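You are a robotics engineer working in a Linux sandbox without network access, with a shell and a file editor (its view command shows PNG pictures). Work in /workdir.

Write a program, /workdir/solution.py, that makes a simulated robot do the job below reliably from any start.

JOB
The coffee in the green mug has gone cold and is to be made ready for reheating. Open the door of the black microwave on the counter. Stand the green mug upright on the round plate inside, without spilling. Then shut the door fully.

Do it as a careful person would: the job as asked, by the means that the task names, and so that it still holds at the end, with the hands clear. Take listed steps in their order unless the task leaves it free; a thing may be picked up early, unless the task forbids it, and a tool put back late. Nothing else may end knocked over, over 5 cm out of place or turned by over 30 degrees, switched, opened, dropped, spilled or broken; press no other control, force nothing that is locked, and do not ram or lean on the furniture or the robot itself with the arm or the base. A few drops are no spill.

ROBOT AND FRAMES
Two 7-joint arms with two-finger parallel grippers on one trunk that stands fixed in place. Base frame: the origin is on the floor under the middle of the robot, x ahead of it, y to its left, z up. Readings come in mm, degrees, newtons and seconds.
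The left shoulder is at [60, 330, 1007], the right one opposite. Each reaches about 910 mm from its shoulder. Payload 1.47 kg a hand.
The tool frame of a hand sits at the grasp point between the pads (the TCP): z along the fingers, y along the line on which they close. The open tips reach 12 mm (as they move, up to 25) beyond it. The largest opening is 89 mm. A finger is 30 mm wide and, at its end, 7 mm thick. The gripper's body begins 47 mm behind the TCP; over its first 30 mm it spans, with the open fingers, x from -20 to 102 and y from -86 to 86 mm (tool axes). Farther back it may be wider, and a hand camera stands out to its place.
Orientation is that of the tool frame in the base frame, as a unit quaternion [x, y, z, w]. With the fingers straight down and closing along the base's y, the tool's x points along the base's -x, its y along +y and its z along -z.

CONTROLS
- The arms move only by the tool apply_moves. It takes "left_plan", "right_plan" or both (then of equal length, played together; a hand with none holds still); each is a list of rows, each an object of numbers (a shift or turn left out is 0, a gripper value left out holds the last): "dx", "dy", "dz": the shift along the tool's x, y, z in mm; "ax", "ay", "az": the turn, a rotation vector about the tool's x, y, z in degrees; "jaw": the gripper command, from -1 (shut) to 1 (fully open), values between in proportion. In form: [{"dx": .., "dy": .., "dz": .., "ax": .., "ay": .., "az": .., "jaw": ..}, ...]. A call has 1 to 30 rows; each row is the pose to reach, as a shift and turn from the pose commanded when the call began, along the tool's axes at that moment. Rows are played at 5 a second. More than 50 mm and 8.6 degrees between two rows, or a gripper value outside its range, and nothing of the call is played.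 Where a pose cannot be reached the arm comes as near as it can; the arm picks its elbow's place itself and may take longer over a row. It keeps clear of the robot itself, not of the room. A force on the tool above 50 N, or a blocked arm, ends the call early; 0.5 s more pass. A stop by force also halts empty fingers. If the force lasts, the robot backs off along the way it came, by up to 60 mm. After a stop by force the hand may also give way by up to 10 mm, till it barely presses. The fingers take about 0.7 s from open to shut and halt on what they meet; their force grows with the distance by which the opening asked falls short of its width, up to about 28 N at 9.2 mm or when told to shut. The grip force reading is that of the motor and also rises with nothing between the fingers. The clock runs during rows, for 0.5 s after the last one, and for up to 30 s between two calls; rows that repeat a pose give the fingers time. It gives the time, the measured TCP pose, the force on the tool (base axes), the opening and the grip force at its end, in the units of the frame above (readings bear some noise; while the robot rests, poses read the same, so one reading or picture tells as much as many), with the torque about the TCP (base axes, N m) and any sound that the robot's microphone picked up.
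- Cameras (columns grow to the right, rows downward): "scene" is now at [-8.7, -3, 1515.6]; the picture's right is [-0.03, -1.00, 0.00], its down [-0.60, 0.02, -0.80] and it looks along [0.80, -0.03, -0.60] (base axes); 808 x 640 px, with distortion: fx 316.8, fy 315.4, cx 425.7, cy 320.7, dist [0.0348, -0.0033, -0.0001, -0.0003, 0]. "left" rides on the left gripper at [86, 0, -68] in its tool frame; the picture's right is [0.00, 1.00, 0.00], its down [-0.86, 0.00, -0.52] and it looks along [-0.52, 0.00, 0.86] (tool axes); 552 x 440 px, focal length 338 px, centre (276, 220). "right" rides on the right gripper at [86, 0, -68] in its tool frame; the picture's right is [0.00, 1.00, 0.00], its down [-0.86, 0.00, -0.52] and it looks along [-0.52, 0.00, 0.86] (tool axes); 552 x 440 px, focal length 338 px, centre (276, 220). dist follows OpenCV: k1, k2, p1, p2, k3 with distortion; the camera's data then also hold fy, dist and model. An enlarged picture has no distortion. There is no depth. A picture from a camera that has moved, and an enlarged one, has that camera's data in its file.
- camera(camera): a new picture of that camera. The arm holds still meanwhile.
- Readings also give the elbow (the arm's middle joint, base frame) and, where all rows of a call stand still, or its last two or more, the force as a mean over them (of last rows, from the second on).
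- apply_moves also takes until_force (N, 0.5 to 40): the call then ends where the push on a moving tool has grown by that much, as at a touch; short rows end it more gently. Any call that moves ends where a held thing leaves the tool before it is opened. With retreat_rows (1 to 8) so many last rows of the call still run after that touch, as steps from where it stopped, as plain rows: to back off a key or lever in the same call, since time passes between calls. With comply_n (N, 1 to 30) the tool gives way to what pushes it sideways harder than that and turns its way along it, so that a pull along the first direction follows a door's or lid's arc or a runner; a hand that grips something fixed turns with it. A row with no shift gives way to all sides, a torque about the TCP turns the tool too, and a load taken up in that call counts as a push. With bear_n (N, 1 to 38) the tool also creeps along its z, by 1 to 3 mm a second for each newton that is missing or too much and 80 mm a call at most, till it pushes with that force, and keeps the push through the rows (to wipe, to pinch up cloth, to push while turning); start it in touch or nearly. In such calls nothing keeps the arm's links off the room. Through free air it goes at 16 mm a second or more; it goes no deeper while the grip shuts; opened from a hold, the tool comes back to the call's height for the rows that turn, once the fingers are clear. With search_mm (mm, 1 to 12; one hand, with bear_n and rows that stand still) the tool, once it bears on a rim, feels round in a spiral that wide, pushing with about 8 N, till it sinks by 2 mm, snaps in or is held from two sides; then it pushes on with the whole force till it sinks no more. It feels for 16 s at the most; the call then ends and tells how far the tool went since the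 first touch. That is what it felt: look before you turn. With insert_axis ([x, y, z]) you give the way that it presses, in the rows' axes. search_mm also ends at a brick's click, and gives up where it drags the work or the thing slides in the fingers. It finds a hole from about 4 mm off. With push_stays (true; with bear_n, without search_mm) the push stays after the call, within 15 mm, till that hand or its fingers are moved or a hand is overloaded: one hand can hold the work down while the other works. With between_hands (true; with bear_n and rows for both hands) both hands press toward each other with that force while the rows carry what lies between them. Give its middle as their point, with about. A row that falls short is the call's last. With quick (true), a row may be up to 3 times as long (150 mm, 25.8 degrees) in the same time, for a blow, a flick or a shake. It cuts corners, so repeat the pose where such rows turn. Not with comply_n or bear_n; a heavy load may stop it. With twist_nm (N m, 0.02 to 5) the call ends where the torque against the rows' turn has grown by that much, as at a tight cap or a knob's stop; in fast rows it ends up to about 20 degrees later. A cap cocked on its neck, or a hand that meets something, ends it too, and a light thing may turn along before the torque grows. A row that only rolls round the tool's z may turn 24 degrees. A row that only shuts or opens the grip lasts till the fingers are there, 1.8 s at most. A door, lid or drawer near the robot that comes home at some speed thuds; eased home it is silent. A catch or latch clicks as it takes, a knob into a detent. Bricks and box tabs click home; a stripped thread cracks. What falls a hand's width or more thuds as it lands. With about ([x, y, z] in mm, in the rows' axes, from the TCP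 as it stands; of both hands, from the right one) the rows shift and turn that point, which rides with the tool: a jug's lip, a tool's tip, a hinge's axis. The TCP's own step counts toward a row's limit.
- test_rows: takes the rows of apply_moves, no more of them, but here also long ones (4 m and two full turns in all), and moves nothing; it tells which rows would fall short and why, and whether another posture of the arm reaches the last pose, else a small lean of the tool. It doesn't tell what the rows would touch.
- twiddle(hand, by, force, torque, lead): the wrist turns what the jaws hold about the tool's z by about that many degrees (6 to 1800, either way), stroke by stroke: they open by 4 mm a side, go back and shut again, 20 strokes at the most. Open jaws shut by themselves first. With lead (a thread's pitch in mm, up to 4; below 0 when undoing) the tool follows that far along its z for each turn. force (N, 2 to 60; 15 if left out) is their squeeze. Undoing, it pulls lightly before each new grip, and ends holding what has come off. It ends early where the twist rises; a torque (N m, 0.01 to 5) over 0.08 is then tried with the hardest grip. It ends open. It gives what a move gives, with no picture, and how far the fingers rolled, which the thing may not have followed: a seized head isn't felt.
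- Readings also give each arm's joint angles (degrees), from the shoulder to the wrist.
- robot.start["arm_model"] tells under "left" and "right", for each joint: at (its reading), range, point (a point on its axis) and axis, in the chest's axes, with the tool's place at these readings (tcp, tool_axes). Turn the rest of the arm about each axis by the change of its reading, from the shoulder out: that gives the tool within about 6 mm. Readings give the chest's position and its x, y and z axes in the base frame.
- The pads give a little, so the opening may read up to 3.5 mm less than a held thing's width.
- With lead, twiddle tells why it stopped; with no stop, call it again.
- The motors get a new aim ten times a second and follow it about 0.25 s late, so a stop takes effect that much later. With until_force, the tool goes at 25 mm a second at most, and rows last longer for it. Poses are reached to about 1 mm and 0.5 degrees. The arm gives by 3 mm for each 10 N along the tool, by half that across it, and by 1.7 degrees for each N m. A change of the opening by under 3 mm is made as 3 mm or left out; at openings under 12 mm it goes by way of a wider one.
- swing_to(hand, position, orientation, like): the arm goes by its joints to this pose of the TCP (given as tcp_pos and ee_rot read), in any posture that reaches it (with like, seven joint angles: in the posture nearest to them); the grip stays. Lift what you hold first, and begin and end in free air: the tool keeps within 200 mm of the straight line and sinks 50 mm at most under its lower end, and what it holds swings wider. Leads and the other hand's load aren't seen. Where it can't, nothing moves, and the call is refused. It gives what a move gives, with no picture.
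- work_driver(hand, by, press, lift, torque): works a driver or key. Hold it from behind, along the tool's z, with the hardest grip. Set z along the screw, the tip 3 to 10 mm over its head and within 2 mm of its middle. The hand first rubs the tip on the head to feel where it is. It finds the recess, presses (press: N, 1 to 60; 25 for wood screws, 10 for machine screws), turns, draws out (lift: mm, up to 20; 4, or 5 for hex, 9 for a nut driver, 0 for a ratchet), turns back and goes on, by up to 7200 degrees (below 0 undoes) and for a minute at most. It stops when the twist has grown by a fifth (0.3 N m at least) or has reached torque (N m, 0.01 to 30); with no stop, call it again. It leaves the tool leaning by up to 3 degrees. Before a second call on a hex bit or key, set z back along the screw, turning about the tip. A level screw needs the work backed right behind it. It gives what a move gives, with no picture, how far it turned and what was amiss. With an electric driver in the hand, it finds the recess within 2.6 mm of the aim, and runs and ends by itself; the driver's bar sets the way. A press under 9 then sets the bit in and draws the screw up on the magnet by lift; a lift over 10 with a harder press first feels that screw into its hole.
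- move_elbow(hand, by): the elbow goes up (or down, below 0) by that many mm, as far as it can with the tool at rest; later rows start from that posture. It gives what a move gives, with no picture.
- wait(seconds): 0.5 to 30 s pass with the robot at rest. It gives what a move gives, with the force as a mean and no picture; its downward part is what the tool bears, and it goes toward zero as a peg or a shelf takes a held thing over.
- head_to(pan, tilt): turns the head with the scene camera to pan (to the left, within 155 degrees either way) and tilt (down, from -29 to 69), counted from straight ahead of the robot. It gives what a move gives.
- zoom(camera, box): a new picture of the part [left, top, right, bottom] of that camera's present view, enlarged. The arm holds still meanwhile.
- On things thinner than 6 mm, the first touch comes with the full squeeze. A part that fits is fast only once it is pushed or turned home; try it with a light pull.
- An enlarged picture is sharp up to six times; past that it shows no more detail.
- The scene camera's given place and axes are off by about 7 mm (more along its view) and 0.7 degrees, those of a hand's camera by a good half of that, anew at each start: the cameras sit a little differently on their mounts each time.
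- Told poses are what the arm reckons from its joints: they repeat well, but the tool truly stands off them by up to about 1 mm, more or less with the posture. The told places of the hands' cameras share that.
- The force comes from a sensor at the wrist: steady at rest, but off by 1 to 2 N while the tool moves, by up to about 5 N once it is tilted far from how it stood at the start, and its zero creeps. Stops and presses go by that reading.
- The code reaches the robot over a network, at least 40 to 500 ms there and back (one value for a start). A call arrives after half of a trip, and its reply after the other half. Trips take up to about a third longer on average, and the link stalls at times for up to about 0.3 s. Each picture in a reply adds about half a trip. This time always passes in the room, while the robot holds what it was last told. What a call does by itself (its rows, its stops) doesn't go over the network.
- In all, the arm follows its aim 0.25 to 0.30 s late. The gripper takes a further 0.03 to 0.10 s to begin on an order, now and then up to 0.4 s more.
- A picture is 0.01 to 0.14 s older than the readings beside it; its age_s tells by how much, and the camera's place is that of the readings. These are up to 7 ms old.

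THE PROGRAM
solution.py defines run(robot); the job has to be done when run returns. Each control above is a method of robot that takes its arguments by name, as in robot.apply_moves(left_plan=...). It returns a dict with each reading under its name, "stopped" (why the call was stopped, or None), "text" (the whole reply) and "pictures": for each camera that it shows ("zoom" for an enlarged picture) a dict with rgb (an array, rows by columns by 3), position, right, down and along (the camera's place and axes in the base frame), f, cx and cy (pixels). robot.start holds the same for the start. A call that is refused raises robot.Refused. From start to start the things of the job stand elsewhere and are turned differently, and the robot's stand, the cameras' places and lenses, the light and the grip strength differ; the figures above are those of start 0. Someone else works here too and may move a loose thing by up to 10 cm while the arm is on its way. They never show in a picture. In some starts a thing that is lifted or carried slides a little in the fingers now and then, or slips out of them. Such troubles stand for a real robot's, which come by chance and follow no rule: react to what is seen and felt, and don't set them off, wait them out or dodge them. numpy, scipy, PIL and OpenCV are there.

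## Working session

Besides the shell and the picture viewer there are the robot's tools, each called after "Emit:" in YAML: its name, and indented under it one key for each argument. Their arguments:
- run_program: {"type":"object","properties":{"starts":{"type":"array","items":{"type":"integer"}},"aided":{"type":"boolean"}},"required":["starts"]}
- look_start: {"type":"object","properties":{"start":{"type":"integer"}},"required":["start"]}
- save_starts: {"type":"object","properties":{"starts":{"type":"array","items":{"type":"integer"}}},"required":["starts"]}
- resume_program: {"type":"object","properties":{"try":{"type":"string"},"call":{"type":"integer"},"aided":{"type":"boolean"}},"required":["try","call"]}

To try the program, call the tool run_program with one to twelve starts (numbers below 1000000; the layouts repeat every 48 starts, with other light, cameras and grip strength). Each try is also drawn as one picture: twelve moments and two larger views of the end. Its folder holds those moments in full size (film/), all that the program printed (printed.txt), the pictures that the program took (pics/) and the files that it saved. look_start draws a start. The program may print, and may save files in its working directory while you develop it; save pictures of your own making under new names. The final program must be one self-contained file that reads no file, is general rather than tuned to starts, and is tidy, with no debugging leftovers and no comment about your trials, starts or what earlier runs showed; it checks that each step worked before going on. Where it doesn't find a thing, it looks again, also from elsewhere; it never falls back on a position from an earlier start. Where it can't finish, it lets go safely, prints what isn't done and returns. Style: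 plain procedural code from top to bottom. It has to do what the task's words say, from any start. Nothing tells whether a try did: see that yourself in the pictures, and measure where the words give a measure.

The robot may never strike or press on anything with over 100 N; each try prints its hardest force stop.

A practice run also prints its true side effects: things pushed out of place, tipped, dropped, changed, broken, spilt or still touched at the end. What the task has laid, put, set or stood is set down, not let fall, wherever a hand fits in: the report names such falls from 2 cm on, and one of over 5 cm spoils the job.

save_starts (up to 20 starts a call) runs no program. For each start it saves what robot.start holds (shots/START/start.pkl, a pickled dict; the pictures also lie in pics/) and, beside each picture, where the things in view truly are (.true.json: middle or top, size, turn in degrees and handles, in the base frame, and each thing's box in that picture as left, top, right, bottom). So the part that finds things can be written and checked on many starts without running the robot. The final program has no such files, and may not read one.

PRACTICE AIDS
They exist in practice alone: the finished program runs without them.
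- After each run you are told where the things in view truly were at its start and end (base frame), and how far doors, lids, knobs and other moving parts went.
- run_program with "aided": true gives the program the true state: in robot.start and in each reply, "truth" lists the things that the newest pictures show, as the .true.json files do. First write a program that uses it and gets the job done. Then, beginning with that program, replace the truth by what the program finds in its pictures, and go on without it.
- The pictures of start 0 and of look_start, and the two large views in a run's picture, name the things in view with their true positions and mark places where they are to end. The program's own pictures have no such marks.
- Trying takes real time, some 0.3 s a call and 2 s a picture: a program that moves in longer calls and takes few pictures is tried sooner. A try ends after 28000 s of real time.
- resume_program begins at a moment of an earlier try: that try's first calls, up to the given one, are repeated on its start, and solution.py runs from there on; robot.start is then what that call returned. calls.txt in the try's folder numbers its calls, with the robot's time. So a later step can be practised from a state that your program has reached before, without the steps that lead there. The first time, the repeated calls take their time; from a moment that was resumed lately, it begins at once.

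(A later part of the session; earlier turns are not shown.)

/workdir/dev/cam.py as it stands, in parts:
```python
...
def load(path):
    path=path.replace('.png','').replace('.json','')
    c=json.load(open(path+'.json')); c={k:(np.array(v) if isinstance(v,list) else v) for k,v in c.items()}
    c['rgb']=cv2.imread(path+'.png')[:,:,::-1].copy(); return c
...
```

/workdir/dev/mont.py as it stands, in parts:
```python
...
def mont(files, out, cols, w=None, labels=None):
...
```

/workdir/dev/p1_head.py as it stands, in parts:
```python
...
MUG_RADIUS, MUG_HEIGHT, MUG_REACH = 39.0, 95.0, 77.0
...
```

View /workdir/runs/023_start0/film.png

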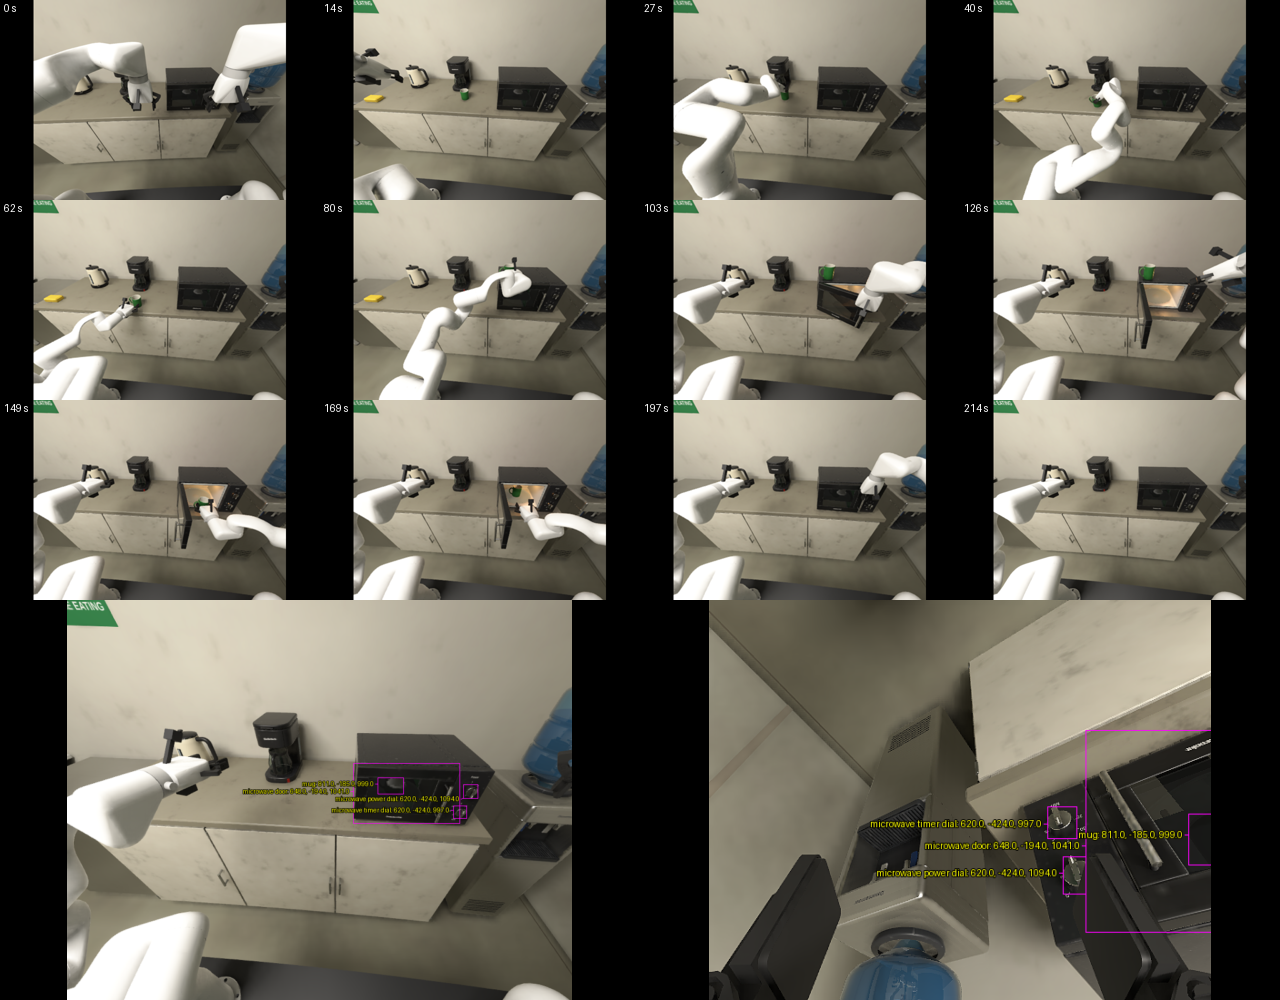

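Emit:
run_program:
  starts: [1,3,5,6,7,9,16,27,28,37,42,43]
  aided: true

```text
start 1: the program ran to its end; ended at 196 s after 111 calls; force stops 0; side effects: none; picture: runs/024_start1/film.png
truly, at the start (base frame, mm): microwave door middle [698.0, -144.0, 1041.0], turned to 0.0 degrees (shut 0.0, open 100.0); mug middle [772.0, 402.0, 947.0], turned 105.0 degrees
truly, at the end (base frame, mm): microwave door middle [698.0, -144.0, 1041.0], turned to 0.0 degrees (shut 0.0, open 100.0); mug middle [860.0, -133.0, 999.0], turned 97.0 degrees; microwave power dial middle [670.0, -374.0, 1094.0], turned to 180.0 degrees (shut 0.0, open 180.0); microwave timer dial middle [670.0, -374.0, 997.0], turned to 0.0 degrees (shut 0.0, open 300.0)
truly, parts that move: microwave door turns from 0 (shut) to 100 (open) degrees: 0 at the start, 0 to 85.9 on the way, 0 at the end; microwave power dial turns from 0 (shut) to 180 (open) degrees: 180 at the start, 180 to 180 on the way, 180 at the end; microwave timer dial turns from 0 (shut) to 300 (open) degrees: 0 at the start, 0 to 0 on the way, 0 at the end; coffee machine switch turns from -7 (shut) to 7 (open) degrees: -7 at the start, -7 to -7 on the way, -7 at the end; coffee machine lid turns from 0 (shut) to 100 (open) degrees: -0 at the start, -0 to -0 on the way, -0 at the end; microwave turntable turns from 0 (shut) to 90 (open) degrees: 0 at the start, 0 to 0.3 on the way, 0.2 at the end
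plan L [8. 8.] [1220.   10.]
sag right 7
[(0.5, 8, 'c'), (0.2, 10), (-0.1, 12), (-0.1, 19)]

start 3: the program ran to its end; ended at 242 s after 130 calls; force stops 0; side effects: none; picture: runs/024_start3/film.png
truly, at the start (base frame, mm): microwave door middle [598.0, -94.0, 1041.0], turned to 0.0 degrees (shut 0.0, open 100.0); mug middle [650.0, 310.0, 947.0], turned 12.0 degrees; microwave power dial middle [570.0, -324.0, 1094.0], turned to 180.0 degrees (shut 0.0, open 180.0); microwave timer dial middle [570.0, -324.0, 997.0], turned to 0.0 degrees (shut 0.0, open 300.0)
truly, at the end (base frame, mm): microwave door middle [598.0, -94.0, 1041.0], turned to -0.0 degrees (shut 0.0, open 100.0); mug middle [760.0, -84.0, 999.0], turned 97.0 degrees; microwave power dial middle [570.0, -324.0, 1094.0], turned to 180.0 degrees (shut 0.0, open 180.0); microwave timer dial middle [570.0, -324.0, 997.0], turned to 0.0 degrees (shut 0.0, open 300.0)
truly, parts that move: microwave door turns from 0 (shut) to 100 (open) degrees: 0 at the start, 0 to 86 on the way, -0 at the end; microwave power dial turns from 0 (shut) to 180 (open) degrees: 180 at the start, 180 to 180 on the way, 180 at the end; microwave timer dial turns from 0 (shut) to 300 (open) degrees: 0 at the start, 0 to 0 on the way, 0 at the end; coffee machine switch turns from -7 (shut) to 7 (open) degrees: -7 at the start, -7 to -7 on the way, -7 at the end; microwave turntable turns from 0 (shut) to 90 (open) degrees: 0 at the start, 0 to 0.3 on the way, 0.1 at the end; coffee machine lid turns from 0 (shut) to 100 (open) degrees: -0 at the start, -0 to -0 on the way, -0 at the end
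plan S [12. 55.] [968.  82.]
plan L [-15.   8.] [1220.   10.]
[(1.6, 18), (1.2, 19), (0.8, 17), (0.4, 17, 'c')]

start 5: the program ran to its end; ended at 226 s after 129 calls; force stops 0; side effects: none; picture: runs/024_start5/film.png
truly, at the start (base frame, mm): microwave door middle [698.0, -144.0, 1041.0], turned to 0.0 degrees (shut 0.0, open 100.0); mug middle [823.0, 94.0, 947.0], turned -41.0 degrees; microwave power dial middle [670.0, -374.0, 1094.0], turned to 180.0 degrees (shut 0.0, open 180.0); microwave timer dial middle [670.0, -374.0, 997.0], turned to 0.0 degrees (shut 0.0, open 300.0)
truly, at the end (base frame, mm): microwave door middle [698.0, -144.0, 1041.0], turned to -0.0 degrees (shut 0.0, open 100.0); mug middle [861.0, -170.0, 999.0], turned -102.0 degrees; microwave plate top [863.0, -153.0, 952.0], turned -90.0 degrees; microwave power dial middle [670.0, -374.0, 1094.0], turned to 180.0 degrees (shut 0.0, open 180.0); microwave timer dial middle [670.0, -374.0, 997.0], turned to 0.0 degrees (shut 0.0, open 300.0)
truly, parts that move: microwave door turns from 0 (shut) to 100 (open) degrees: 0 at the start, 0 to 86.3 on the way, -0 at the end; microwave power dial turns from 0 (shut) to 180 (open) degrees: 180 at the start, 180 to 180 on the way, 180 at the end; microwave timer dial turns from 0 (shut) to 300 (open) degrees: 0 at the start, 0 to 0 on the way, 0 at the end; microwave turntable turns from 0 (shut) to 90 (open) degrees: 0 at the start, 0 to 0 on the way, 0 at the end; coffee machine switch turns from -7 (shut) to 7 (open) degrees: -7 at the start, -7 to -7 on the way, -7 at the end; coffee machine lid turns from 0 (shut) to 100 (open) degrees: -0 at the start, -0 to -0 on the way, -0 at the end
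plan S [-29.  35.] [967. -70.]
sag left 5
plan L [22.  8.] [1220.   10.]
sag left 7
[(1.9, 21), (1.5, 20), (1.0, 19), (0.6, 19, 'c')]

start 6: the program ran to its end; ended at 183 s after 113 calls; force stops 0; side effects: none; picture: runs/024_start6/film.png
truly, at the start (base frame, mm): microwave door middle [548.0, -94.0, 1041.0], turned to 0.0 degrees (shut 0.0, open 100.0); mug middle [564.0, 370.0, 947.0], turned 151.0 degrees; microwave power dial middle [520.0, -324.0, 1094.0], turned to 180.0 degrees (shut 0.0, open 180.0); microwave timer dial middle [520.0, -324.0, 997.0], turned to 0.0 degrees (shut 0.0, open 300.0); microwave turntable middle [713.0, -103.0, 948.0], turned to 0.0 degrees (shut 0.0, open 90.0)
truly, at the end (base frame, mm): microwave door middle [548.0, -94.0, 1041.0], turned to 0.0 degrees (shut 0.0, open 100.0); mug middle [709.0, -84.0, 999.0], turned 99.0 degrees; microwave power dial middle [520.0, -324.0, 1094.0], turned to 180.0 degrees (shut 0.0, open 180.0); microwave timer dial middle [520.0, -324.0, 997.0], turned to 0.0 degrees (shut 0.0, open 300.0); coffee machine lid middle [938.0, 500.0, 1206.0], turned to -0.0 degrees (shut 0.0, open 100.0); coffee machine switch middle [815.0, 442.0, 918.0], turned to -7.0 degrees (shut -7.0, open 7.0); coffee jug middle [872.0, 500.0, 1006.0], turned 180.0 degrees
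truly, parts that move: microwave door turns from 0 (shut) to 100 (open) degrees: 0 at the start, 0 to 86 on the way, 0 at the end; microwave power dial turns from 0 (shut) to 180 (open) degrees: 180 at the start, 180 to 180 on the way, 180 at the end; microwave timer dial turns from 0 (shut) to 300 (open) degrees: 0 at the start, 0 to 0 on the way, 0 at the end; microwave turntable turns from 0 (shut) to 90 (open) degrees: 0 at the start, -0.4 to 1 on the way, 0.7 at the end; coffee machine lid turns from 0 (shut) to 100 (open) degrees: -0 at the start, -0 to -0 on the way, -0 at the end; coffee machine switch turns from -7 (shut) to 7 (open) degrees: -7 at the start, -7 to -7 on the way, -7 at the end
plan L [54.  8.] [1220.   15.]
[(0.6, 6, 'c'), (0.2, 9), (-0.0, 11), (-0.1, 18)]

start 7: the program ran to its end; ended at 215 s after 113 calls; force stops 0; side effects: none; picture: runs/024_start7/film.png
truly, at the start (base frame, mm): microwave door middle [548.0, -94.0, 1041.0], turned to 0.0 degrees (shut 0.0, open 100.0); mug middle [567.0, 179.0, 947.0], turned 55.0 degrees; microwave power dial middle [520.0, -323.0, 1094.0], turned to 180.0 degrees (shut 0.0, open 180.0); microwave timer dial middle [520.0, -323.0, 997.0], turned to 0.0 degrees (shut 0.0, open 300.0); microwave turntable middle [713.0, -102.0, 948.0], turned to 0.0 degrees (shut 0.0, open 90.0)
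truly, at the end (base frame, mm): microwave door middle [548.0, -94.0, 1041.0], turned to -0.0 degrees (shut 0.0, open 100.0); mug middle [710.0, -85.0, 999.0], turned 97.0 degrees; microwave plate top [713.0, -102.0, 952.0], turned -89.0 degrees; microwave power dial middle [520.0, -323.0, 1094.0], turned to 180.0 degrees (shut 0.0, open 180.0); microwave timer dial middle [520.0, -323.0, 997.0], turned to 0.0 degrees (shut 0.0, open 300.0); coffee machine lid middle [938.0, 501.0, 1206.0], turned to -0.0 degrees (shut 0.0, open 100.0); coffee machine switch middle [815.0, 442.0, 918.0], turned to -7.0 degrees (shut -7.0, open 7.0); coffee jug middle [872.0, 500.0, 1006.0], turned 180.0 degrees
truly, parts that move: microwave door turns from 0 (shut) to 100 (open) degrees: 0 at the start, 0 to 85.9 on the way, -0 at the end; microwave power dial turns from 0 (shut) to 180 (open) degrees: 180 at the start, 180 to 180 on the way, 180 at the end; microwave timer dial turns from 0 (shut) to 300 (open) degrees: 0 at the start, 0 to 0 on the way, 0 at the end; microwave turntable turns from 0 (shut) to 90 (open) degrees: 0 at the start, 0 to 0.7 on the way, 0.7 at the end; coffee machine lid turns from 0 (shut) to 100 (open) degrees: -0 at the start, -0 to -0 on the way, -0 at the end; coffee machine switch turns from -7 (shut) to 7 (open) degrees: -7 at the start, -7 to -7 on the way, -7 at the end
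plan L [-42.   8.] [1220.   15.]
[(1.0, 15), (0.5, 14, 'c'), (0.3, 15), (-0.0, 18)]

start 9: the program ran to its end; ended at 189 s after 110 calls; force stops 0; side effects: none; picture: runs/024_start9/film.png
truly, at the start (base frame, mm): microwave door middle [598.0, -144.0, 1041.0], turned to 0.0 degrees (shut 0.0, open 100.0); mug middle [622.0, 219.0, 947.0], turned -136.0 degrees
truly, at the end (base frame, mm): microwave door middle [598.0, -144.0, 1041.0], turned to -0.0 degrees (shut 0.0, open 100.0); mug middle [761.0, -171.0, 999.0], turned -97.0 degrees; microwave plate top [763.0, -152.0, 952.0], turned -90.0 degrees; microwave power dial middle [570.0, -373.0, 1094.0], turned to 180.0 degrees (shut 0.0, open 180.0); microwave timer dial middle [570.0, -373.0, 997.0], turned to 0.0 degrees (shut 0.0, open 300.0)
truly, parts that move: microwave door turns from 0 (shut) to 100 (open) degrees: 0 at the start, 0 to 85.9 on the way, -0 at the end; microwave power dial turns from 0 (shut) to 180 (open) degrees: 180 at the start, 180 to 180 on the way, 180 at the end; microwave timer dial turns from 0 (shut) to 300 (open) degrees: 0 at the start, 0 to 0 on the way, 0 at the end; coffee machine switch turns from -7 (shut) to 7 (open) degrees: -7 at the start, -7 to -7 on the way, -7 at the end; microwave turntable turns from 0 (shut) to 90 (open) degrees: 0 at the start, -0.5 to 0 on the way, -0.5 at the end; coffee machine lid turns from 0 (shut) to 100 (open) degrees: -0 at the start, -0 to -0 on the way, -0 at the end
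plan L [-35.   8.] [1220.   10.]
[(1.6, 20), (1.5, 23), (0.9, 20), (0.4, 19, 'c')]

start 16: the program ran to its end; ended at 201 s after 114 calls; force stops 0; side effects: none; picture: runs/024_start16/film.png
truly, at the start (base frame, mm): microwave door middle [598.0, -44.0, 1041.0], turned to 0.0 degrees (shut 0.0, open 100.0); mug middle [579.0, 634.0, 947.0], turned -110.0 degrees; microwave power dial middle [570.0, -274.0, 1094.0], turned to 180.0 degrees (shut 0.0, open 180.0); microwave timer dial middle [570.0, -274.0, 997.0], turned to 0.0 degrees (shut 0.0, open 300.0)
truly, at the end (base frame, mm): microwave door middle [598.0, -44.0, 1041.0], turned to 0.0 degrees (shut 0.0, open 100.0); mug middle [762.0, -70.0, 999.0], turned -96.0 degrees; microwave power dial middle [570.0, -274.0, 1094.0], turned to 180.0 degrees (shut 0.0, open 180.0); microwave timer dial middle [570.0, -274.0, 997.0], turned to 0.0 degrees (shut 0.0, open 300.0)
truly, parts that move: microwave door turns from 0 (shut) to 100 (open) degrees: 0 at the start, 0 to 86.2 on the way, 0 at the end; microwave power dial turns from 0 (shut) to 180 (open) degrees: 180 at the start, 180 to 180 on the way, 180 at the end; microwave timer dial turns from 0 (shut) to 300 (open) degrees: 0 at the start, 0 to 0 on the way, 0 at the end; coffee machine switch turns from -7 (shut) to 7 (open) degrees: -7 at the start, -7 to -7 on the way, -7 at the end; microwave turntable turns from 0 (shut) to 90 (open) degrees: 0 at the start, 0 to 0 on the way, 0 at the end
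swing right [  83.  -53.  -28.   87.  -46.  133. -119.] [  47.5  -39.5  -27.9   90.6  -28.4  116.4 -139.7]
plan L [-13.   8.] [1220.   15.]
[(0.5, 5, 'c'), (0.2, 8), (-0.0, 10), (-0.1, 17)]

start 27: the program ran to its end; ended at 196 s after 112 calls; force stops 0; side effects: none; picture: runs/024_start27/film.png
truly, at the start (base frame, mm): microwave door middle [548.0, -94.0, 1041.0], turned to 0.0 degrees (shut 0.0, open 100.0); mug middle [638.0, 618.0, 947.0], turned 81.0 degrees; microwave power dial middle [520.0, -324.0, 1094.0], turned to 180.0 degrees (shut 0.0, open 180.0); microwave timer dial middle [520.0, -324.0, 997.0], turned to 0.0 degrees (shut 0.0, open 300.0); microwave turntable middle [713.0, -103.0, 948.0], turned to 0.0 degrees (shut 0.0, open 90.0)
truly, at the end (base frame, mm): microwave door middle [548.0, -94.0, 1041.0], turned to -0.0 degrees (shut 0.0, open 100.0); mug middle [711.0, -85.0, 999.0], turned 98.0 degrees; microwave plate top [713.0, -103.0, 952.0], turned -89.0 degrees; microwave power dial middle [520.0, -324.0, 1094.0], turned to 180.0 degrees (shut 0.0, open 180.0); microwave timer dial middle [520.0, -324.0, 997.0], turned to 0.0 degrees (shut 0.0, open 300.0); coffee machine lid middle [938.0, 500.0, 1206.0], turned to -0.0 degrees (shut 0.0, open 100.0); coffee machine switch middle [815.0, 442.0, 918.0], turned to -7.0 degrees (shut -7.0, open 7.0); coffee jug middle [872.0, 500.0, 1006.0], turned 180.0 degrees
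truly, parts that move: microwave door turns from 0 (shut) to 100 (open) degrees: 0 at the start, 0 to 86 on the way, -0 at the end; microwave power dial turns from 0 (shut) to 180 (open) degrees: 180 at the start, 180 to 180 on the way, 180 at the end; microwave timer dial turns from 0 (shut) to 300 (open) degrees: 0 at the start, 0 to 0 on the way, 0 at the end; microwave turntable turns from 0 (shut) to 90 (open) degrees: 0 at the start, -0.3 to 0.6 on the way, 0.6 at the end; coffee machine lid turns from 0 (shut) to 100 (open) degrees: -0 at the start, -0 to -0 on the way, -0 at the end; coffee machine switch turns from -7 (shut) to 7 (open) degrees: -7 at the start, -7 to -7 on the way, -7 at the end; kettle switch turns from 0 (shut) to 14 (open) degrees: 0 at the start, 0 to 0 on the way, 0 at the end
plan L [-16.   8.] [1220.   15.]
[(1.7, 20), (1.6, 22), (0.9, 19), (0.4, 19, 'c')]

start 28: the program ran to its end; ended at 231 s after 132 calls; force stops 0; side effects: none; picture: runs/024_start28/film.png
truly, at the start (base frame, mm): microwave door middle [548.0, -94.0, 1041.0], turned to 0.0 degrees (shut 0.0, open 100.0); mug middle [567.0, 145.0, 947.0], turned -152.0 degrees; microwave power dial middle [520.0, -324.0, 1094.0], turned to 180.0 degrees (shut 0.0, open 180.0); microwave timer dial middle [520.0, -324.0, 997.0], turned to 0.0 degrees (shut 0.0, open 300.0)
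truly, at the end (base frame, mm): microwave door middle [548.0, -94.0, 1041.0], turned to -0.0 degrees (shut 0.0, open 100.0); mug middle [712.0, -120.0, 999.0], turned -97.0 degrees; microwave power dial middle [520.0, -324.0, 1094.0], turned to 180.0 degrees (shut 0.0, open 180.0); microwave timer dial middle [520.0, -324.0, 997.0], turned to 0.0 degrees (shut 0.0, open 300.0); coffee machine lid middle [938.0, 500.0, 1206.0], turned to -0.0 degrees (shut 0.0, open 100.0); coffee machine switch middle [815.0, 442.0, 918.0], turned to -7.0 degrees (shut -7.0, open 7.0); coffee jug middle [872.0, 500.0, 1006.0], turned 180.0 degrees
truly, parts that move: microwave door turns from 0 (shut) to 100 (open) degrees: 0 at the start, 0 to 86 on the way, -0 at the end; microwave power dial turns from 0 (shut) to 180 (open) degrees: 180 at the start, 180 to 180 on the way, 180 at the end; microwave timer dial turns from 0 (shut) to 300 (open) degrees: 0 at the start, 0 to 0 on the way, 0 at the end; coffee machine switch turns from -7 (shut) to 7 (open) degrees: -7 at the start, -7 to -7 on the way, -7 at the end; microwave turntable turns from 0 (shut) to 90 (open) degrees: 0 at the start, 0 to 0.4 on the way, 0.4 at the end; coffee machine lid turns from 0 (shut) to 100 (open) degrees: -0 at the start, -0 to -0 on the way, -0 at the end
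plan S [-51.   8.] [950. -11.]
plan L [-15.   8.] [1220.   15.]
[(0.6, 6, 'c'), (0.2, 8), (-0.0, 12), (-0.0, 17)]

start 37: the program ran to its end; ended at 238 s after 142 calls; force stops 0; side effects: none; picture: runs/024_start37/film.png
truly, at the start (base frame, mm): microwave door middle [598.0, -94.0, 1041.0], turned to 0.0 degrees (shut 0.0, open 100.0); mug middle [593.0, 146.0, 947.0], turned 122.0 degrees; microwave plate top [763.0, -102.0, 952.0], turned -90.0 degrees; microwave power dial middle [570.0, -323.0, 1094.0], turned to 180.0 degrees (shut 0.0, open 180.0); microwave timer dial middle [570.0, -323.0, 997.0], turned to 0.0 degrees (shut 0.0, open 300.0)
truly, at the end (base frame, mm): microwave door middle [598.0, -94.0, 1041.0], turned to 0.0 degrees (shut 0.0, open 100.0); mug middle [761.0, -120.0, 999.0], turned -97.0 degrees; microwave plate top [763.0, -102.0, 952.0], turned -91.0 degrees; microwave power dial middle [570.0, -323.0, 1094.0], turned to 180.0 degrees (shut 0.0, open 180.0); microwave timer dial middle [570.0, -323.0, 997.0], turned to 0.0 degrees (shut 0.0, open 300.0)
truly, parts that move: microwave door turns from 0 (shut) to 100 (open) degrees: 0 at the start, 0 to 86 on the way, 0 at the end; microwave power dial turns from 0 (shut) to 180 (open) degrees: 180 at the start, 180 to 180 on the way, 180 at the end; microwave timer dial turns from 0 (shut) to 300 (open) degrees: 0 at the start, 0 to 0 on the way, 0 at the end; microwave turntable turns from 0 (shut) to 90 (open) degrees: 0 at the start, -0.6 to 0 on the way, -0.6 at the end; coffee machine switch turns from -7 (shut) to 7 (open) degrees: -7 at the start, -7 to -7 on the way, -7 at the end; coffee machine lid turns from 0 (shut) to 100 (open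) degrees: -0 at the start, -0 to -0 on the way, -0 at the end
plan S [-58.  55.] [968.  68.]
grip t 33.6 [603, 130, 969, -58, 54] F [0.3, 0.9, 0.7] w 77.2 q [-61, 31, 82, 121, -12, 27, -37] []
plan S [-58.  55.] [968.  68.]
plan L [-14.   8.] [1220.   10.]
[(1.2, 11), (0.8, 11, 'c'), (0.5, 13), (0.3, 15)]

start 42: the program ran to its end; ended at 278 s after 130 calls; force stops 0; side effects: none; picture: runs/024_start42/film.png
truly, at the start (base frame, mm): microwave door middle [648.0, -94.0, 1041.0], turned to 0.0 degrees (shut 0.0, open 100.0); mug middle [699.0, 138.0, 947.0], turned 9.0 degrees; microwave power dial middle [620.0, -323.0, 1094.0], turned to 180.0 degrees (shut 0.0, open 180.0); microwave timer dial middle [620.0, -323.0, 997.0], turned to 0.0 degrees (shut 0.0, open 300.0)
truly, at the end (base frame, mm): microwave door middle [648.0, -94.0, 1041.0], turned to -0.0 degrees (shut 0.0, open 100.0); mug middle [812.0, -85.0, 999.0], turned 96.0 degrees; microwave power dial middle [620.0, -323.0, 1094.0], turned to 180.0 degrees (shut 0.0, open 180.0); microwave timer dial middle [620.0, -323.0, 997.0], turned to 0.0 degrees (shut 0.0, open 300.0)
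truly, parts that move: microwave door turns from 0 (shut) to 100 (open) degrees: 0 at the start, 0 to 85.9 on the way, -0 at the end; microwave power dial turns from 0 (shut) to 180 (open) degrees: 180 at the start, 180 to 180 on the way, 180 at the end; microwave timer dial turns from 0 (shut) to 300 (open) degrees: 0 at the start, 0 to 0 on the way, 0 at the end; microwave turntable turns from 0 (shut) to 90 (open) degrees: 0 at the start, -0.4 to 0 on the way, -0.4 at the end; coffee machine switch turns from -7 (shut) to 7 (open) degrees: -7 at the start, -7 to -7 on the way, -7 at the end; coffee machine lid turns from 0 (shut) to 100 (open) degrees: -0 at the start, -0 to -0 on the way, -0 at the end
plan L [-36.  25.] [965.  37.]
plan L [-15.   8.] [1220.   15.]
[(1.4, 14), (0.9, 14), (0.6, 13, 'c'), (0.2, 15)]

start 43: the program ran to its end; ended at 188 s after 112 calls; force stops 0; side effects: none; picture: runs/024_start43/film.png
truly, at the start (base frame, mm): microwave door middle [598.0, -44.0, 1041.0], turned to 0.0 degrees (shut 0.0, open 100.0); mug middle [601.0, 197.0, 947.0], turned -116.0 degrees; microwave power dial middle [570.0, -274.0, 1094.0], turned to 180.0 degrees (shut 0.0, open 180.0); microwave timer dial middle [570.0, -274.0, 997.0], turned to 0.0 degrees (shut 0.0, open 300.0)
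truly, at the end (base frame, mm): microwave door middle [598.0, -44.0, 1041.0], turned to 0.0 degrees (shut 0.0, open 100.0); mug middle [760.0, -70.0, 999.0], turned -97.0 degrees; microwave power dial middle [570.0, -274.0, 1094.0], turned to 180.0 degrees (shut 0.0, open 180.0); microwave timer dial middle [570.0, -274.0, 997.0], turned to 0.0 degrees (shut 0.0, open 300.0)
truly, parts that move: microwave door turns from 0 (shut) to 100 (open) degrees: 0 at the start, 0 to 86 on the way, 0 at the end; microwave power dial turns from 0 (shut) to 180 (open) degrees: 180 at the start, 180 to 180 on the way, 180 at the end; microwave timer dial turns from 0 (shut) to 300 (open) degrees: 0 at the start, 0 to 0 on the way, 0 at the end; microwave turntable turns from 0 (shut) to 90 (open) degrees: 0 at the start, 0 to 0.6 on the way, 0.4 at the end; coffee machine switch turns from -7 (shut) to 7 (open) degrees: -7 at the start, -7 to -7 on the way, -7 at the end
plan L [-23.   8.] [1220.   15.]
[(0.8, 9, 'c'), (0.4, 11), (0.1, 14), (0.1, 17)]
```

```bash
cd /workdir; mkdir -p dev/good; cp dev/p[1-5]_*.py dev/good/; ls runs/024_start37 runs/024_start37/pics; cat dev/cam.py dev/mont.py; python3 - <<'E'
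import pickle
L=pickle.load(open('runs/024_start37/log.pkl','rb'))
print([(i,l['tag'],l['camera']) for i,l in enumerate(L)])
print(L[0]['truth'].keys()); print(L[0]['truth']['mug']); print(L[0]['truth']['microwave door'])
E
cat runs/024_start37/pics/001_*.json | head -c 900
```

```text
runs/024_start37:
calls.txt
film
film.png
log.pkl
pics
printed.txt
solution.py

runs/024_start37/pics:
000_left.json
000_left.png
000_right.json
000_right.png
000_scene.json
000_scene.png
012_scene.json
012_scene.png
013_zoom.json
013_zoom.png
014_left.json
014_left.png
015_right.json
015_right.png
017_left.json
017_left.png
020_scene.json
020_scene.png
021_zoom.json
021_zoom.png
023_left.json
023_left.png
026_left.json
026_left.png
028_left.json
028_left.png
032_left.json
032_left.png
039_left.json
039_left.png
041_left.json
041_left.png
043_left.json
043_left.png
047_left.json
047_left.png
058_left.json
058_left.png
063_left.json
063_left.png
065_left.json
065_left.png
068_left.json
068_left.png
071_left.json
071_left.png
084_left.json
084_left.png
089_right.json
089_right.png
105_right.json
105_right.png
115_right.json
115_right.png
117_right.json
117_right.png
120_right.json
120_right.png
123_right.json
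123_right.png
137_right.json
137_right.png
145_right.json
145_right.png
167_right.json
167_right.png
170_scene.json
170_scene.png
import numpy as np, cv2, json
def load(path):
    path=path.replace('.png','').replace('.json','')
    c=json.load(open(path+'.json')); c={k:(np.array(v) if isinstance(v,list) else v) for k,v in c.items()}
    c['rgb']=cv2.imread(path+'.png')[:,:,::-1].copy(); return c
def ray(c,u,v):
    x=(u-c['cx'])/c['f']; y=(v-c['cy'])/c.get('fy',c['f'])
    if 'dist' in c: x,y=cv2.undistortPoints(np.array([[[x,y]]],float),np.eye(3),c['dist'])[0,0]
    return c['along']+x*c['right']+y*c['down']
def hit(c,u,v,ax,val):
    d=ray(c,u,v); return c['position']+d*(val-c['position'][ax])/d[ax]
def proj(c,P):
    d=np.atleast_2d(P)-c['position']; z=d@c['along']; x=d@c['right']/z; y=d@c['down']/z
    if 'dist' in c:
        k1,k2,p1,p2,k3=c['dist']; r=x*x+y*y; g=1+k1*r+k2*r*r+k3*r**3
        x,y=x*g+2*p1*x*y+p2*(r+2*x*x),y*g+p1*(r+2*y*y)+2*p2*x*y
    return np.column_stack([c['cx']+c['f']*x,c['cy']+c.get('fy',c['f'])*y])
import sys, cv2, numpy as np
def mont(files, out, cols, w=None, labels=None):
    ims=[cv2.imread(f) if isinstance(f,str) else f for f in files]
    if w is None: w=ims[0].shape[1]
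    h=int(ims[0].shape[0]*w/ims[0].shape[1])
    rows=(len(ims)+cols-1)//cols
    M=np.zeros((rows*h,cols*w,3),np.uint8)
    for i,im in enumerate(ims):
        im=cv2.resize(im,(w,h),interpolation=cv2.INTER_AREA)
        lab=labels[i] if labels else (files[i][-34:] if isinstance(files[i],str) else str(i))
        cv2.putText(im,lab,(3,14),0,0.45,(0,255,255),1)
        M[i//cols*h:(i//cols+1)*h,i%cols*w:(i%cols+1)*w]=im
    cv2.imwrite(out,M)
if __name__=='__main__':
    mont(sys.argv[4:],sys.argv[1],int(sys.argv[2]),int(sys.argv[3]))
[(0, 'survey', 'scene'), (1, 'oven_zoom', 'scene'), (2, 'calib', 'left'), (3, 'calib', 'right'), (4, 'oven', 'left'), (5, 'spot', 'scene'), (6, 'mug_zoom', 'scene'), (7, 'mug', 'left'), (8, 'mug', 'left'), (9, 'mug', 'left'), (10, 'mug', 'left'), (11, 'mug', 'left'), (12, 'mug', 'left'), (13, 'mug', 'left'), (14, 'mug', 'left'), (15, 'mug', 'left'), (16, 'mug', 'left'), (17, 'mug', 'left'), (18, 'mug', 'left'), (19, 'mug', 'left'), (20, 'mug', 'left'), (21, 'door', 'right'), (22, 'door', 'right'), (23, 'mug', 'right'), (24, 'mug', 'right'), (25, 'mug', 'right'), (26, 'mug', 'right'), (27, 'mug', 'right'), (28, 'door', 'right'), (29, 'door', 'right'), (30, 'end', 'scene')]
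dict_keys(['microwave door', 'mug', 'microwave plate', 'microwave power dial', 'microwave timer dial'])
{'name': 'mug', 'centre': [593.0, 146.0, 947.0], 'size': [116.0, 78.0, 95.0], 'yaw': 122.0, 'tilt': 0, 'foot_top_z': [900.0, 995.0], 'handles': [[564.0, 192.0, 955.0]]}
{'name': 'microwave door', 'centre': [598.0, -94.0, 1041.0], 'handles': [[546.0, -239.0, 1041.0]], 'moves': 'turns', 'axis': [0.0, 0.0, -1.0], 'pivot': [584.0, 78.0, 1035.0], 'now': 0.0, 'shut_open': [0.0, 100.0]}cat: 'runs/024_start37/pics/001_*.json': No such file or directory
```

```bash
cd /workdir; cat > dev/data.py <<'E'
import pickle, glob, os, json, numpy as np, cv2
def picture(path):
    c=json.load(open(path[:-4]+'.json')); c={k:(np.array(v) if isinstance(v,list) else v) for k,v in c.items()}
    c['rgb']=cv2.imread(path)[:,:,::-1].copy(); c['path']=path; return c
def entries(run):
    L=pickle.load(open(run+'/log.pkl','rb'))
    files=[f for f in sorted(glob.glob(run+'/pics/*.png')) if not os.path.basename(f).startswith('000')]
    assert len(files)==len(L),(run,len(files),len(L))
    for l,f in zip(L,files): l['file']=f
    return L
def true_mug(l):
    m=l['truth'].get('mug')
    if m is None: return None
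    a=np.radians(m['yaw']); return np.array([m['centre'][0]-19*np.cos(a),m['centre'][1]-19*np.sin(a),m['foot_top_z'][0],m['yaw']])
def true_oven(L):
    for l in L:
        if 'microwave door' in l['truth']:
            p=l['truth']['microwave door']['pivot']; return np.array([p[0],p[1],900,0.])
RUNS=sorted(glob.glob('runs/02[34]_start*'))
E
python3 - <<'E'
import sys; sys.path.insert(0,'dev')
from data import *; from mont import mont
L=entries('runs/024_start37')
print({k:v for k,v in picture(L[0]['file']).items() if k!='rgb'})
print({k:v for k,v in picture(L[1]['file']).items() if k!='rgb'})
mont([l['file'] for l in L[1:21]],'dev/m1.png',5,380,[f"{i+1} {l['tag']}" for i,l in enumerate(L[1:21])])
mont([l['file'] for l in L[21:30]],'dev/m2.png',3,480,[f"{i+21} {l['tag']}" for i,l in enumerate(L[21:30])])
E
```

```text
{'position': array([  -9.6,    8. , 1514.2]), 'right': array([ 0.0863, -0.9963,  0.    ]), 'down': array([-0.6139, -0.0532, -0.7876]), 'along': array([ 0.7846,  0.0679, -0.6162]), 'f': 376.6, 'cx': 425.7, 'cy': 320.7, 'fy': 374.9, 'dist': array([ 0.0348, -0.0033, -0.0001, -0.0003,  0.    ]), 'model': 'radial', 'age_s': 0.027, 'path': 'runs/024_start37/pics/012_scene.png'}
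{'position': array([  -9.6,    8. , 1514.2]), 'right': array([ 0.0863, -0.9963,  0.    ]), 'down': array([-0.6139, -0.0532, -0.7876]), 'along': array([ 0.7846,  0.068 , -0.6162]), 'f': 889.4, 'cx': 181.2, 'cy': 357.2, 'age_s': 0.041, 'path': 'runs/024_start37/pics/013_zoom.png'}
```

View /workdir/dev/m1.png

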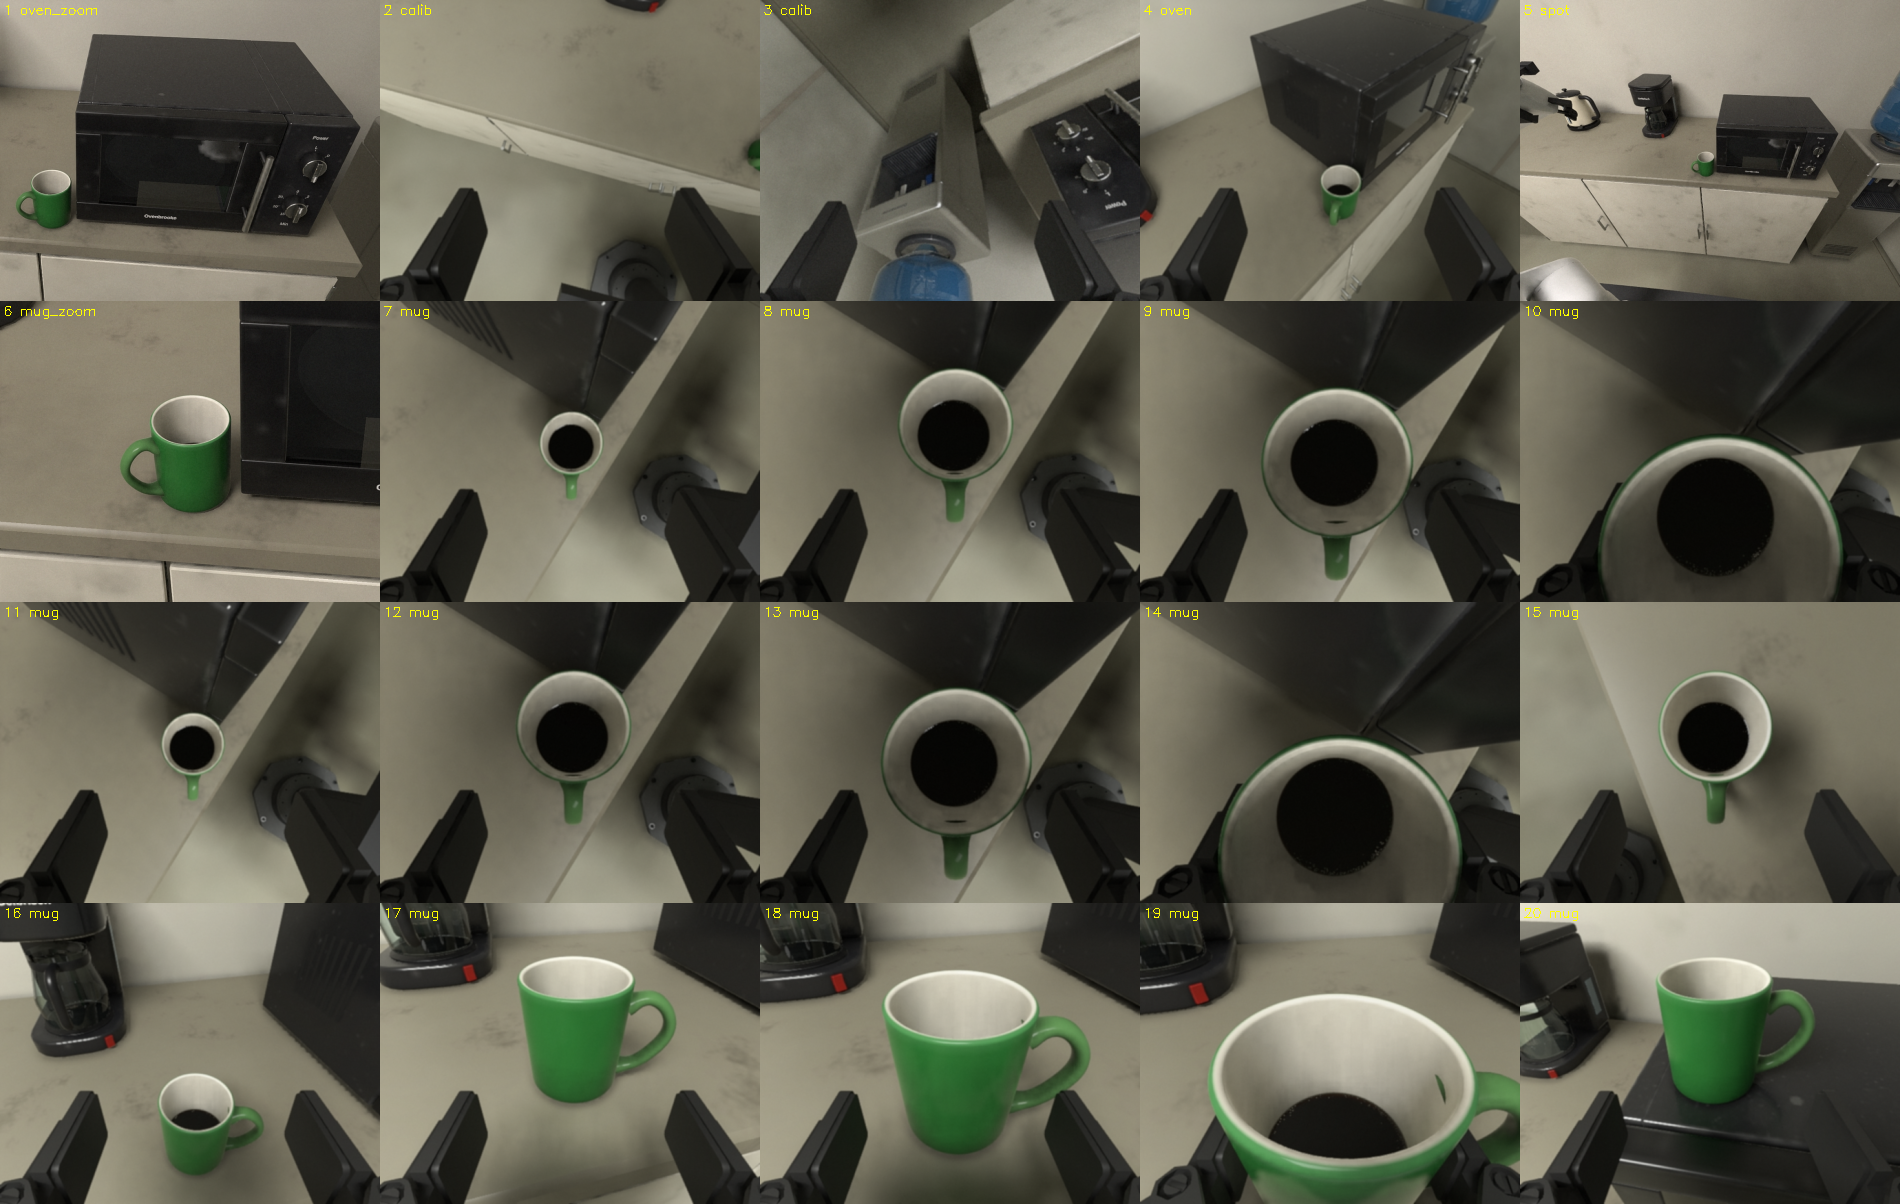

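View /workdir/dev/m2.png

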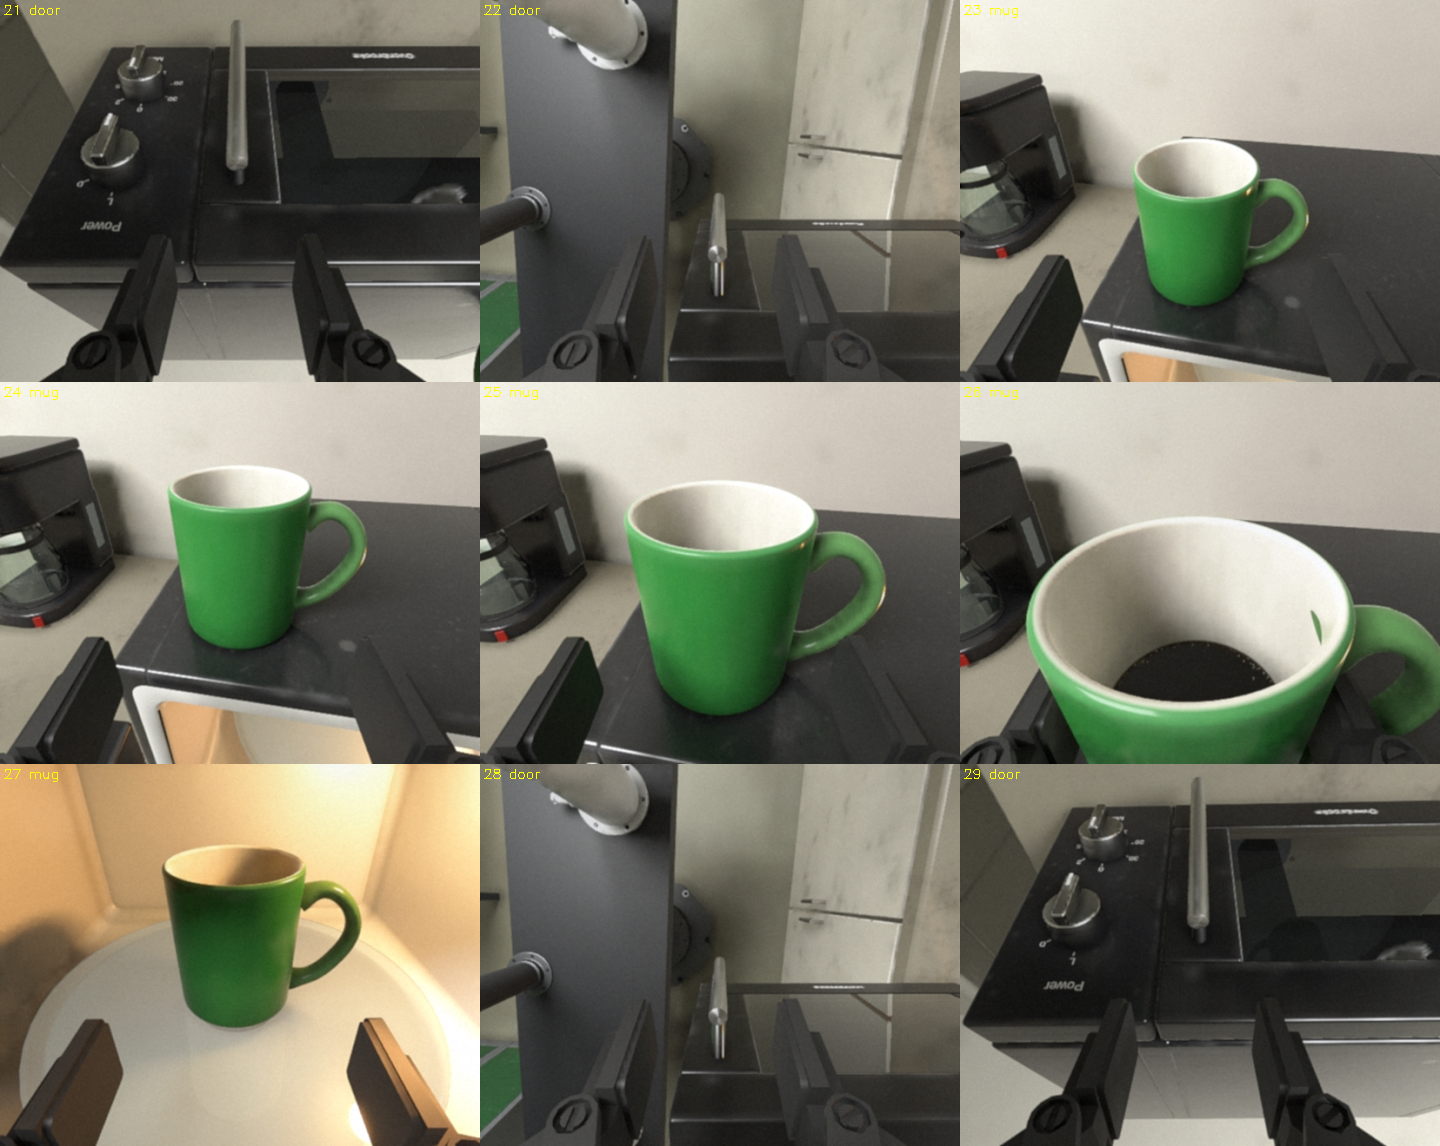

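```bash
cd /workdir
cat > dev/v0.py <<'E'
import sys, time; sys.path.insert(0,'dev')
from data import *; from mont import mont
exec(open('dev/p1_head.py').read())
np.set_printoptions(precision=1,suppress=True,linewidth=170)
exec(open('dev/p3a_fit.py').read())
def view(l):
    v=plain_view(picture(l['file'] if isinstance(l,dict) else l)); return v
E
cat > dev/p3a_fit.py <<'E'
# ---------------------------------------------------------------- pictures

def plain_view(picture):
    """A picture without distortion, with its camera's place, axes (right, down, along), focal length and centre."""
    rgb, f, cx, cy = np.asarray(picture["rgb"]), picture["f"], picture["cx"], picture["cy"]
    if picture.get("dist") is not None:
        lens, plain = (np.array([[f, 0, cx], [0, fy, cy], [0, 0, 1.0]]) for fy in (picture.get("fy", f), f))
        rgb = cv2.undistort(rgb, lens, np.array(picture["dist"], float), None, plain)
    return {"rgb": cv2.GaussianBlur(rgb.astype(np.float32), (0, 0), 0.8), "position": np.array(picture["position"], float),
            "axes": np.array([picture["right"], picture["down"], picture["along"]], float), "f": f, "centre": np.array([cx, cy])}


def project(view, points):
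    local = (np.asarray(points) - view["position"]) @ view["axes"].T
    return view["centre"] + view["f"] * local[..., :2] / np.maximum(local[..., 2:], 1)


def rays(view, pixels):
    directions = np.column_stack([(pixels - view["centre"]) / view["f"], np.ones(len(pixels))]) @ view["axes"]
    return directions / np.linalg.norm(directions, axis=1, keepdims=True)


def sample(image, pixels, outside=0.0):
    return ndimage.map_coordinates(image, [pixels[..., 1], pixels[..., 0]], order=1, cval=outside)


def ramp(values, low, high):
    return np.clip((values - low) / (high - low), 0, 1)


def greenness(view):
    red, green, blue = np.moveaxis(view["rgb"], 2, 0)
    return ramp((green - np.maximum(red, blue)) / (green + 25), 0.07, 0.23)


def darkness(view):
    grey = view["rgb"].max(axis=2)
    return 1 - ramp(grey / np.percentile(grey, 85), 0.2, 0.4)


# ---------------------------------------------------------------- fitting the mug

def mug_parts(eye, directions, soft, handle=True):
    """For rays from an eye in the mug's frame: how much each shows of its green glaze, its white inside and the coffee."""
    slope = directions[:, :2] / np.minimum(directions[:, 2:], -1e-3)

    def inside(radius, height):
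        spot = eye[:2] + slope * (height - eye[2])[..., None]
        return ramp(radius - np.hypot(spot[:, 0], spot[:, 1]), -soft, soft)

    nearest = np.clip(eye[2] - slope @ eye[:2] / np.maximum((slope ** 2).sum(axis=1), 1e-9), MUG_FOOT_BEVEL, MUG_HEIGHT - 2)
    glaze, mouth = inside(MUG_RADIUS, nearest), inside(MOUTH_RADIUS, np.array(MUG_HEIGHT - 0.5))
    coffee = np.minimum(inside(COFFEE_RADIUS, np.array(COFFEE_LEVEL)), inside(COFFEE_RADIUS, np.array(MUG_HEIGHT)))
    if handle:
        line = HANDLE_LINE - eye
        misses = np.sqrt(np.maximum(((line ** 2).sum(axis=1) - (directions @ line.T) ** 2).min(axis=1), 0))
        glaze = np.maximum(glaze, ramp(HANDLE_RADIUS - misses, -soft, soft))
    return np.maximum(glaze - mouth, 0), np.maximum(mouth - coffee, 0), coffee
E
cat >> dev/v0.py <<'E'
MUG_FOOT_BEVEL,MOUTH_RADIUS,COFFEE_RADIUS,COFFEE_LEVEL,HANDLE_RADIUS=2.,37.5,35.,52.,5.8
HC=np.array([(40,74),(46,79),(53,80.5),(62,77),(68.5,69),(71.5,58),(70,46),(66,36),(60,27),(53,20),(46,16),(40,14)],float)
def hl(HC):
    t=np.linspace(0,len(HC)-1,34); return np.column_stack([np.interp(t,range(len(HC)),HC[:,0]),0*t,np.interp(t,range(len(HC)),HC[:,1])])
HANDLE_LINE=hl(HC)
E
cat > dev/t1.py <<'E'
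exec(open('dev/v0.py').read())
ims=[]
for run in ['runs/024_start37','runs/024_start5','runs/024_start42','runs/023_start4']:
    L=entries(run); M=[l for l in L if l['tag'] in('mug','mug_zoom')]
    for l in [M[0],M[2],M[-4],M[-1]]:
        v=view(l); g=greenness(v); d=darkness(v)
        ims.append(np.hstack([cv2.resize(v['rgb'][:,:,::-1].astype(np.uint8),(552,440)),cv2.resize((np.dstack([d*.5,g,0*g])*255).astype(np.uint8),(552,440))]))
mont(ims,'dev/m1.png',4,480)
E
python3 dev/t1.py
```

```text
(no output)
```

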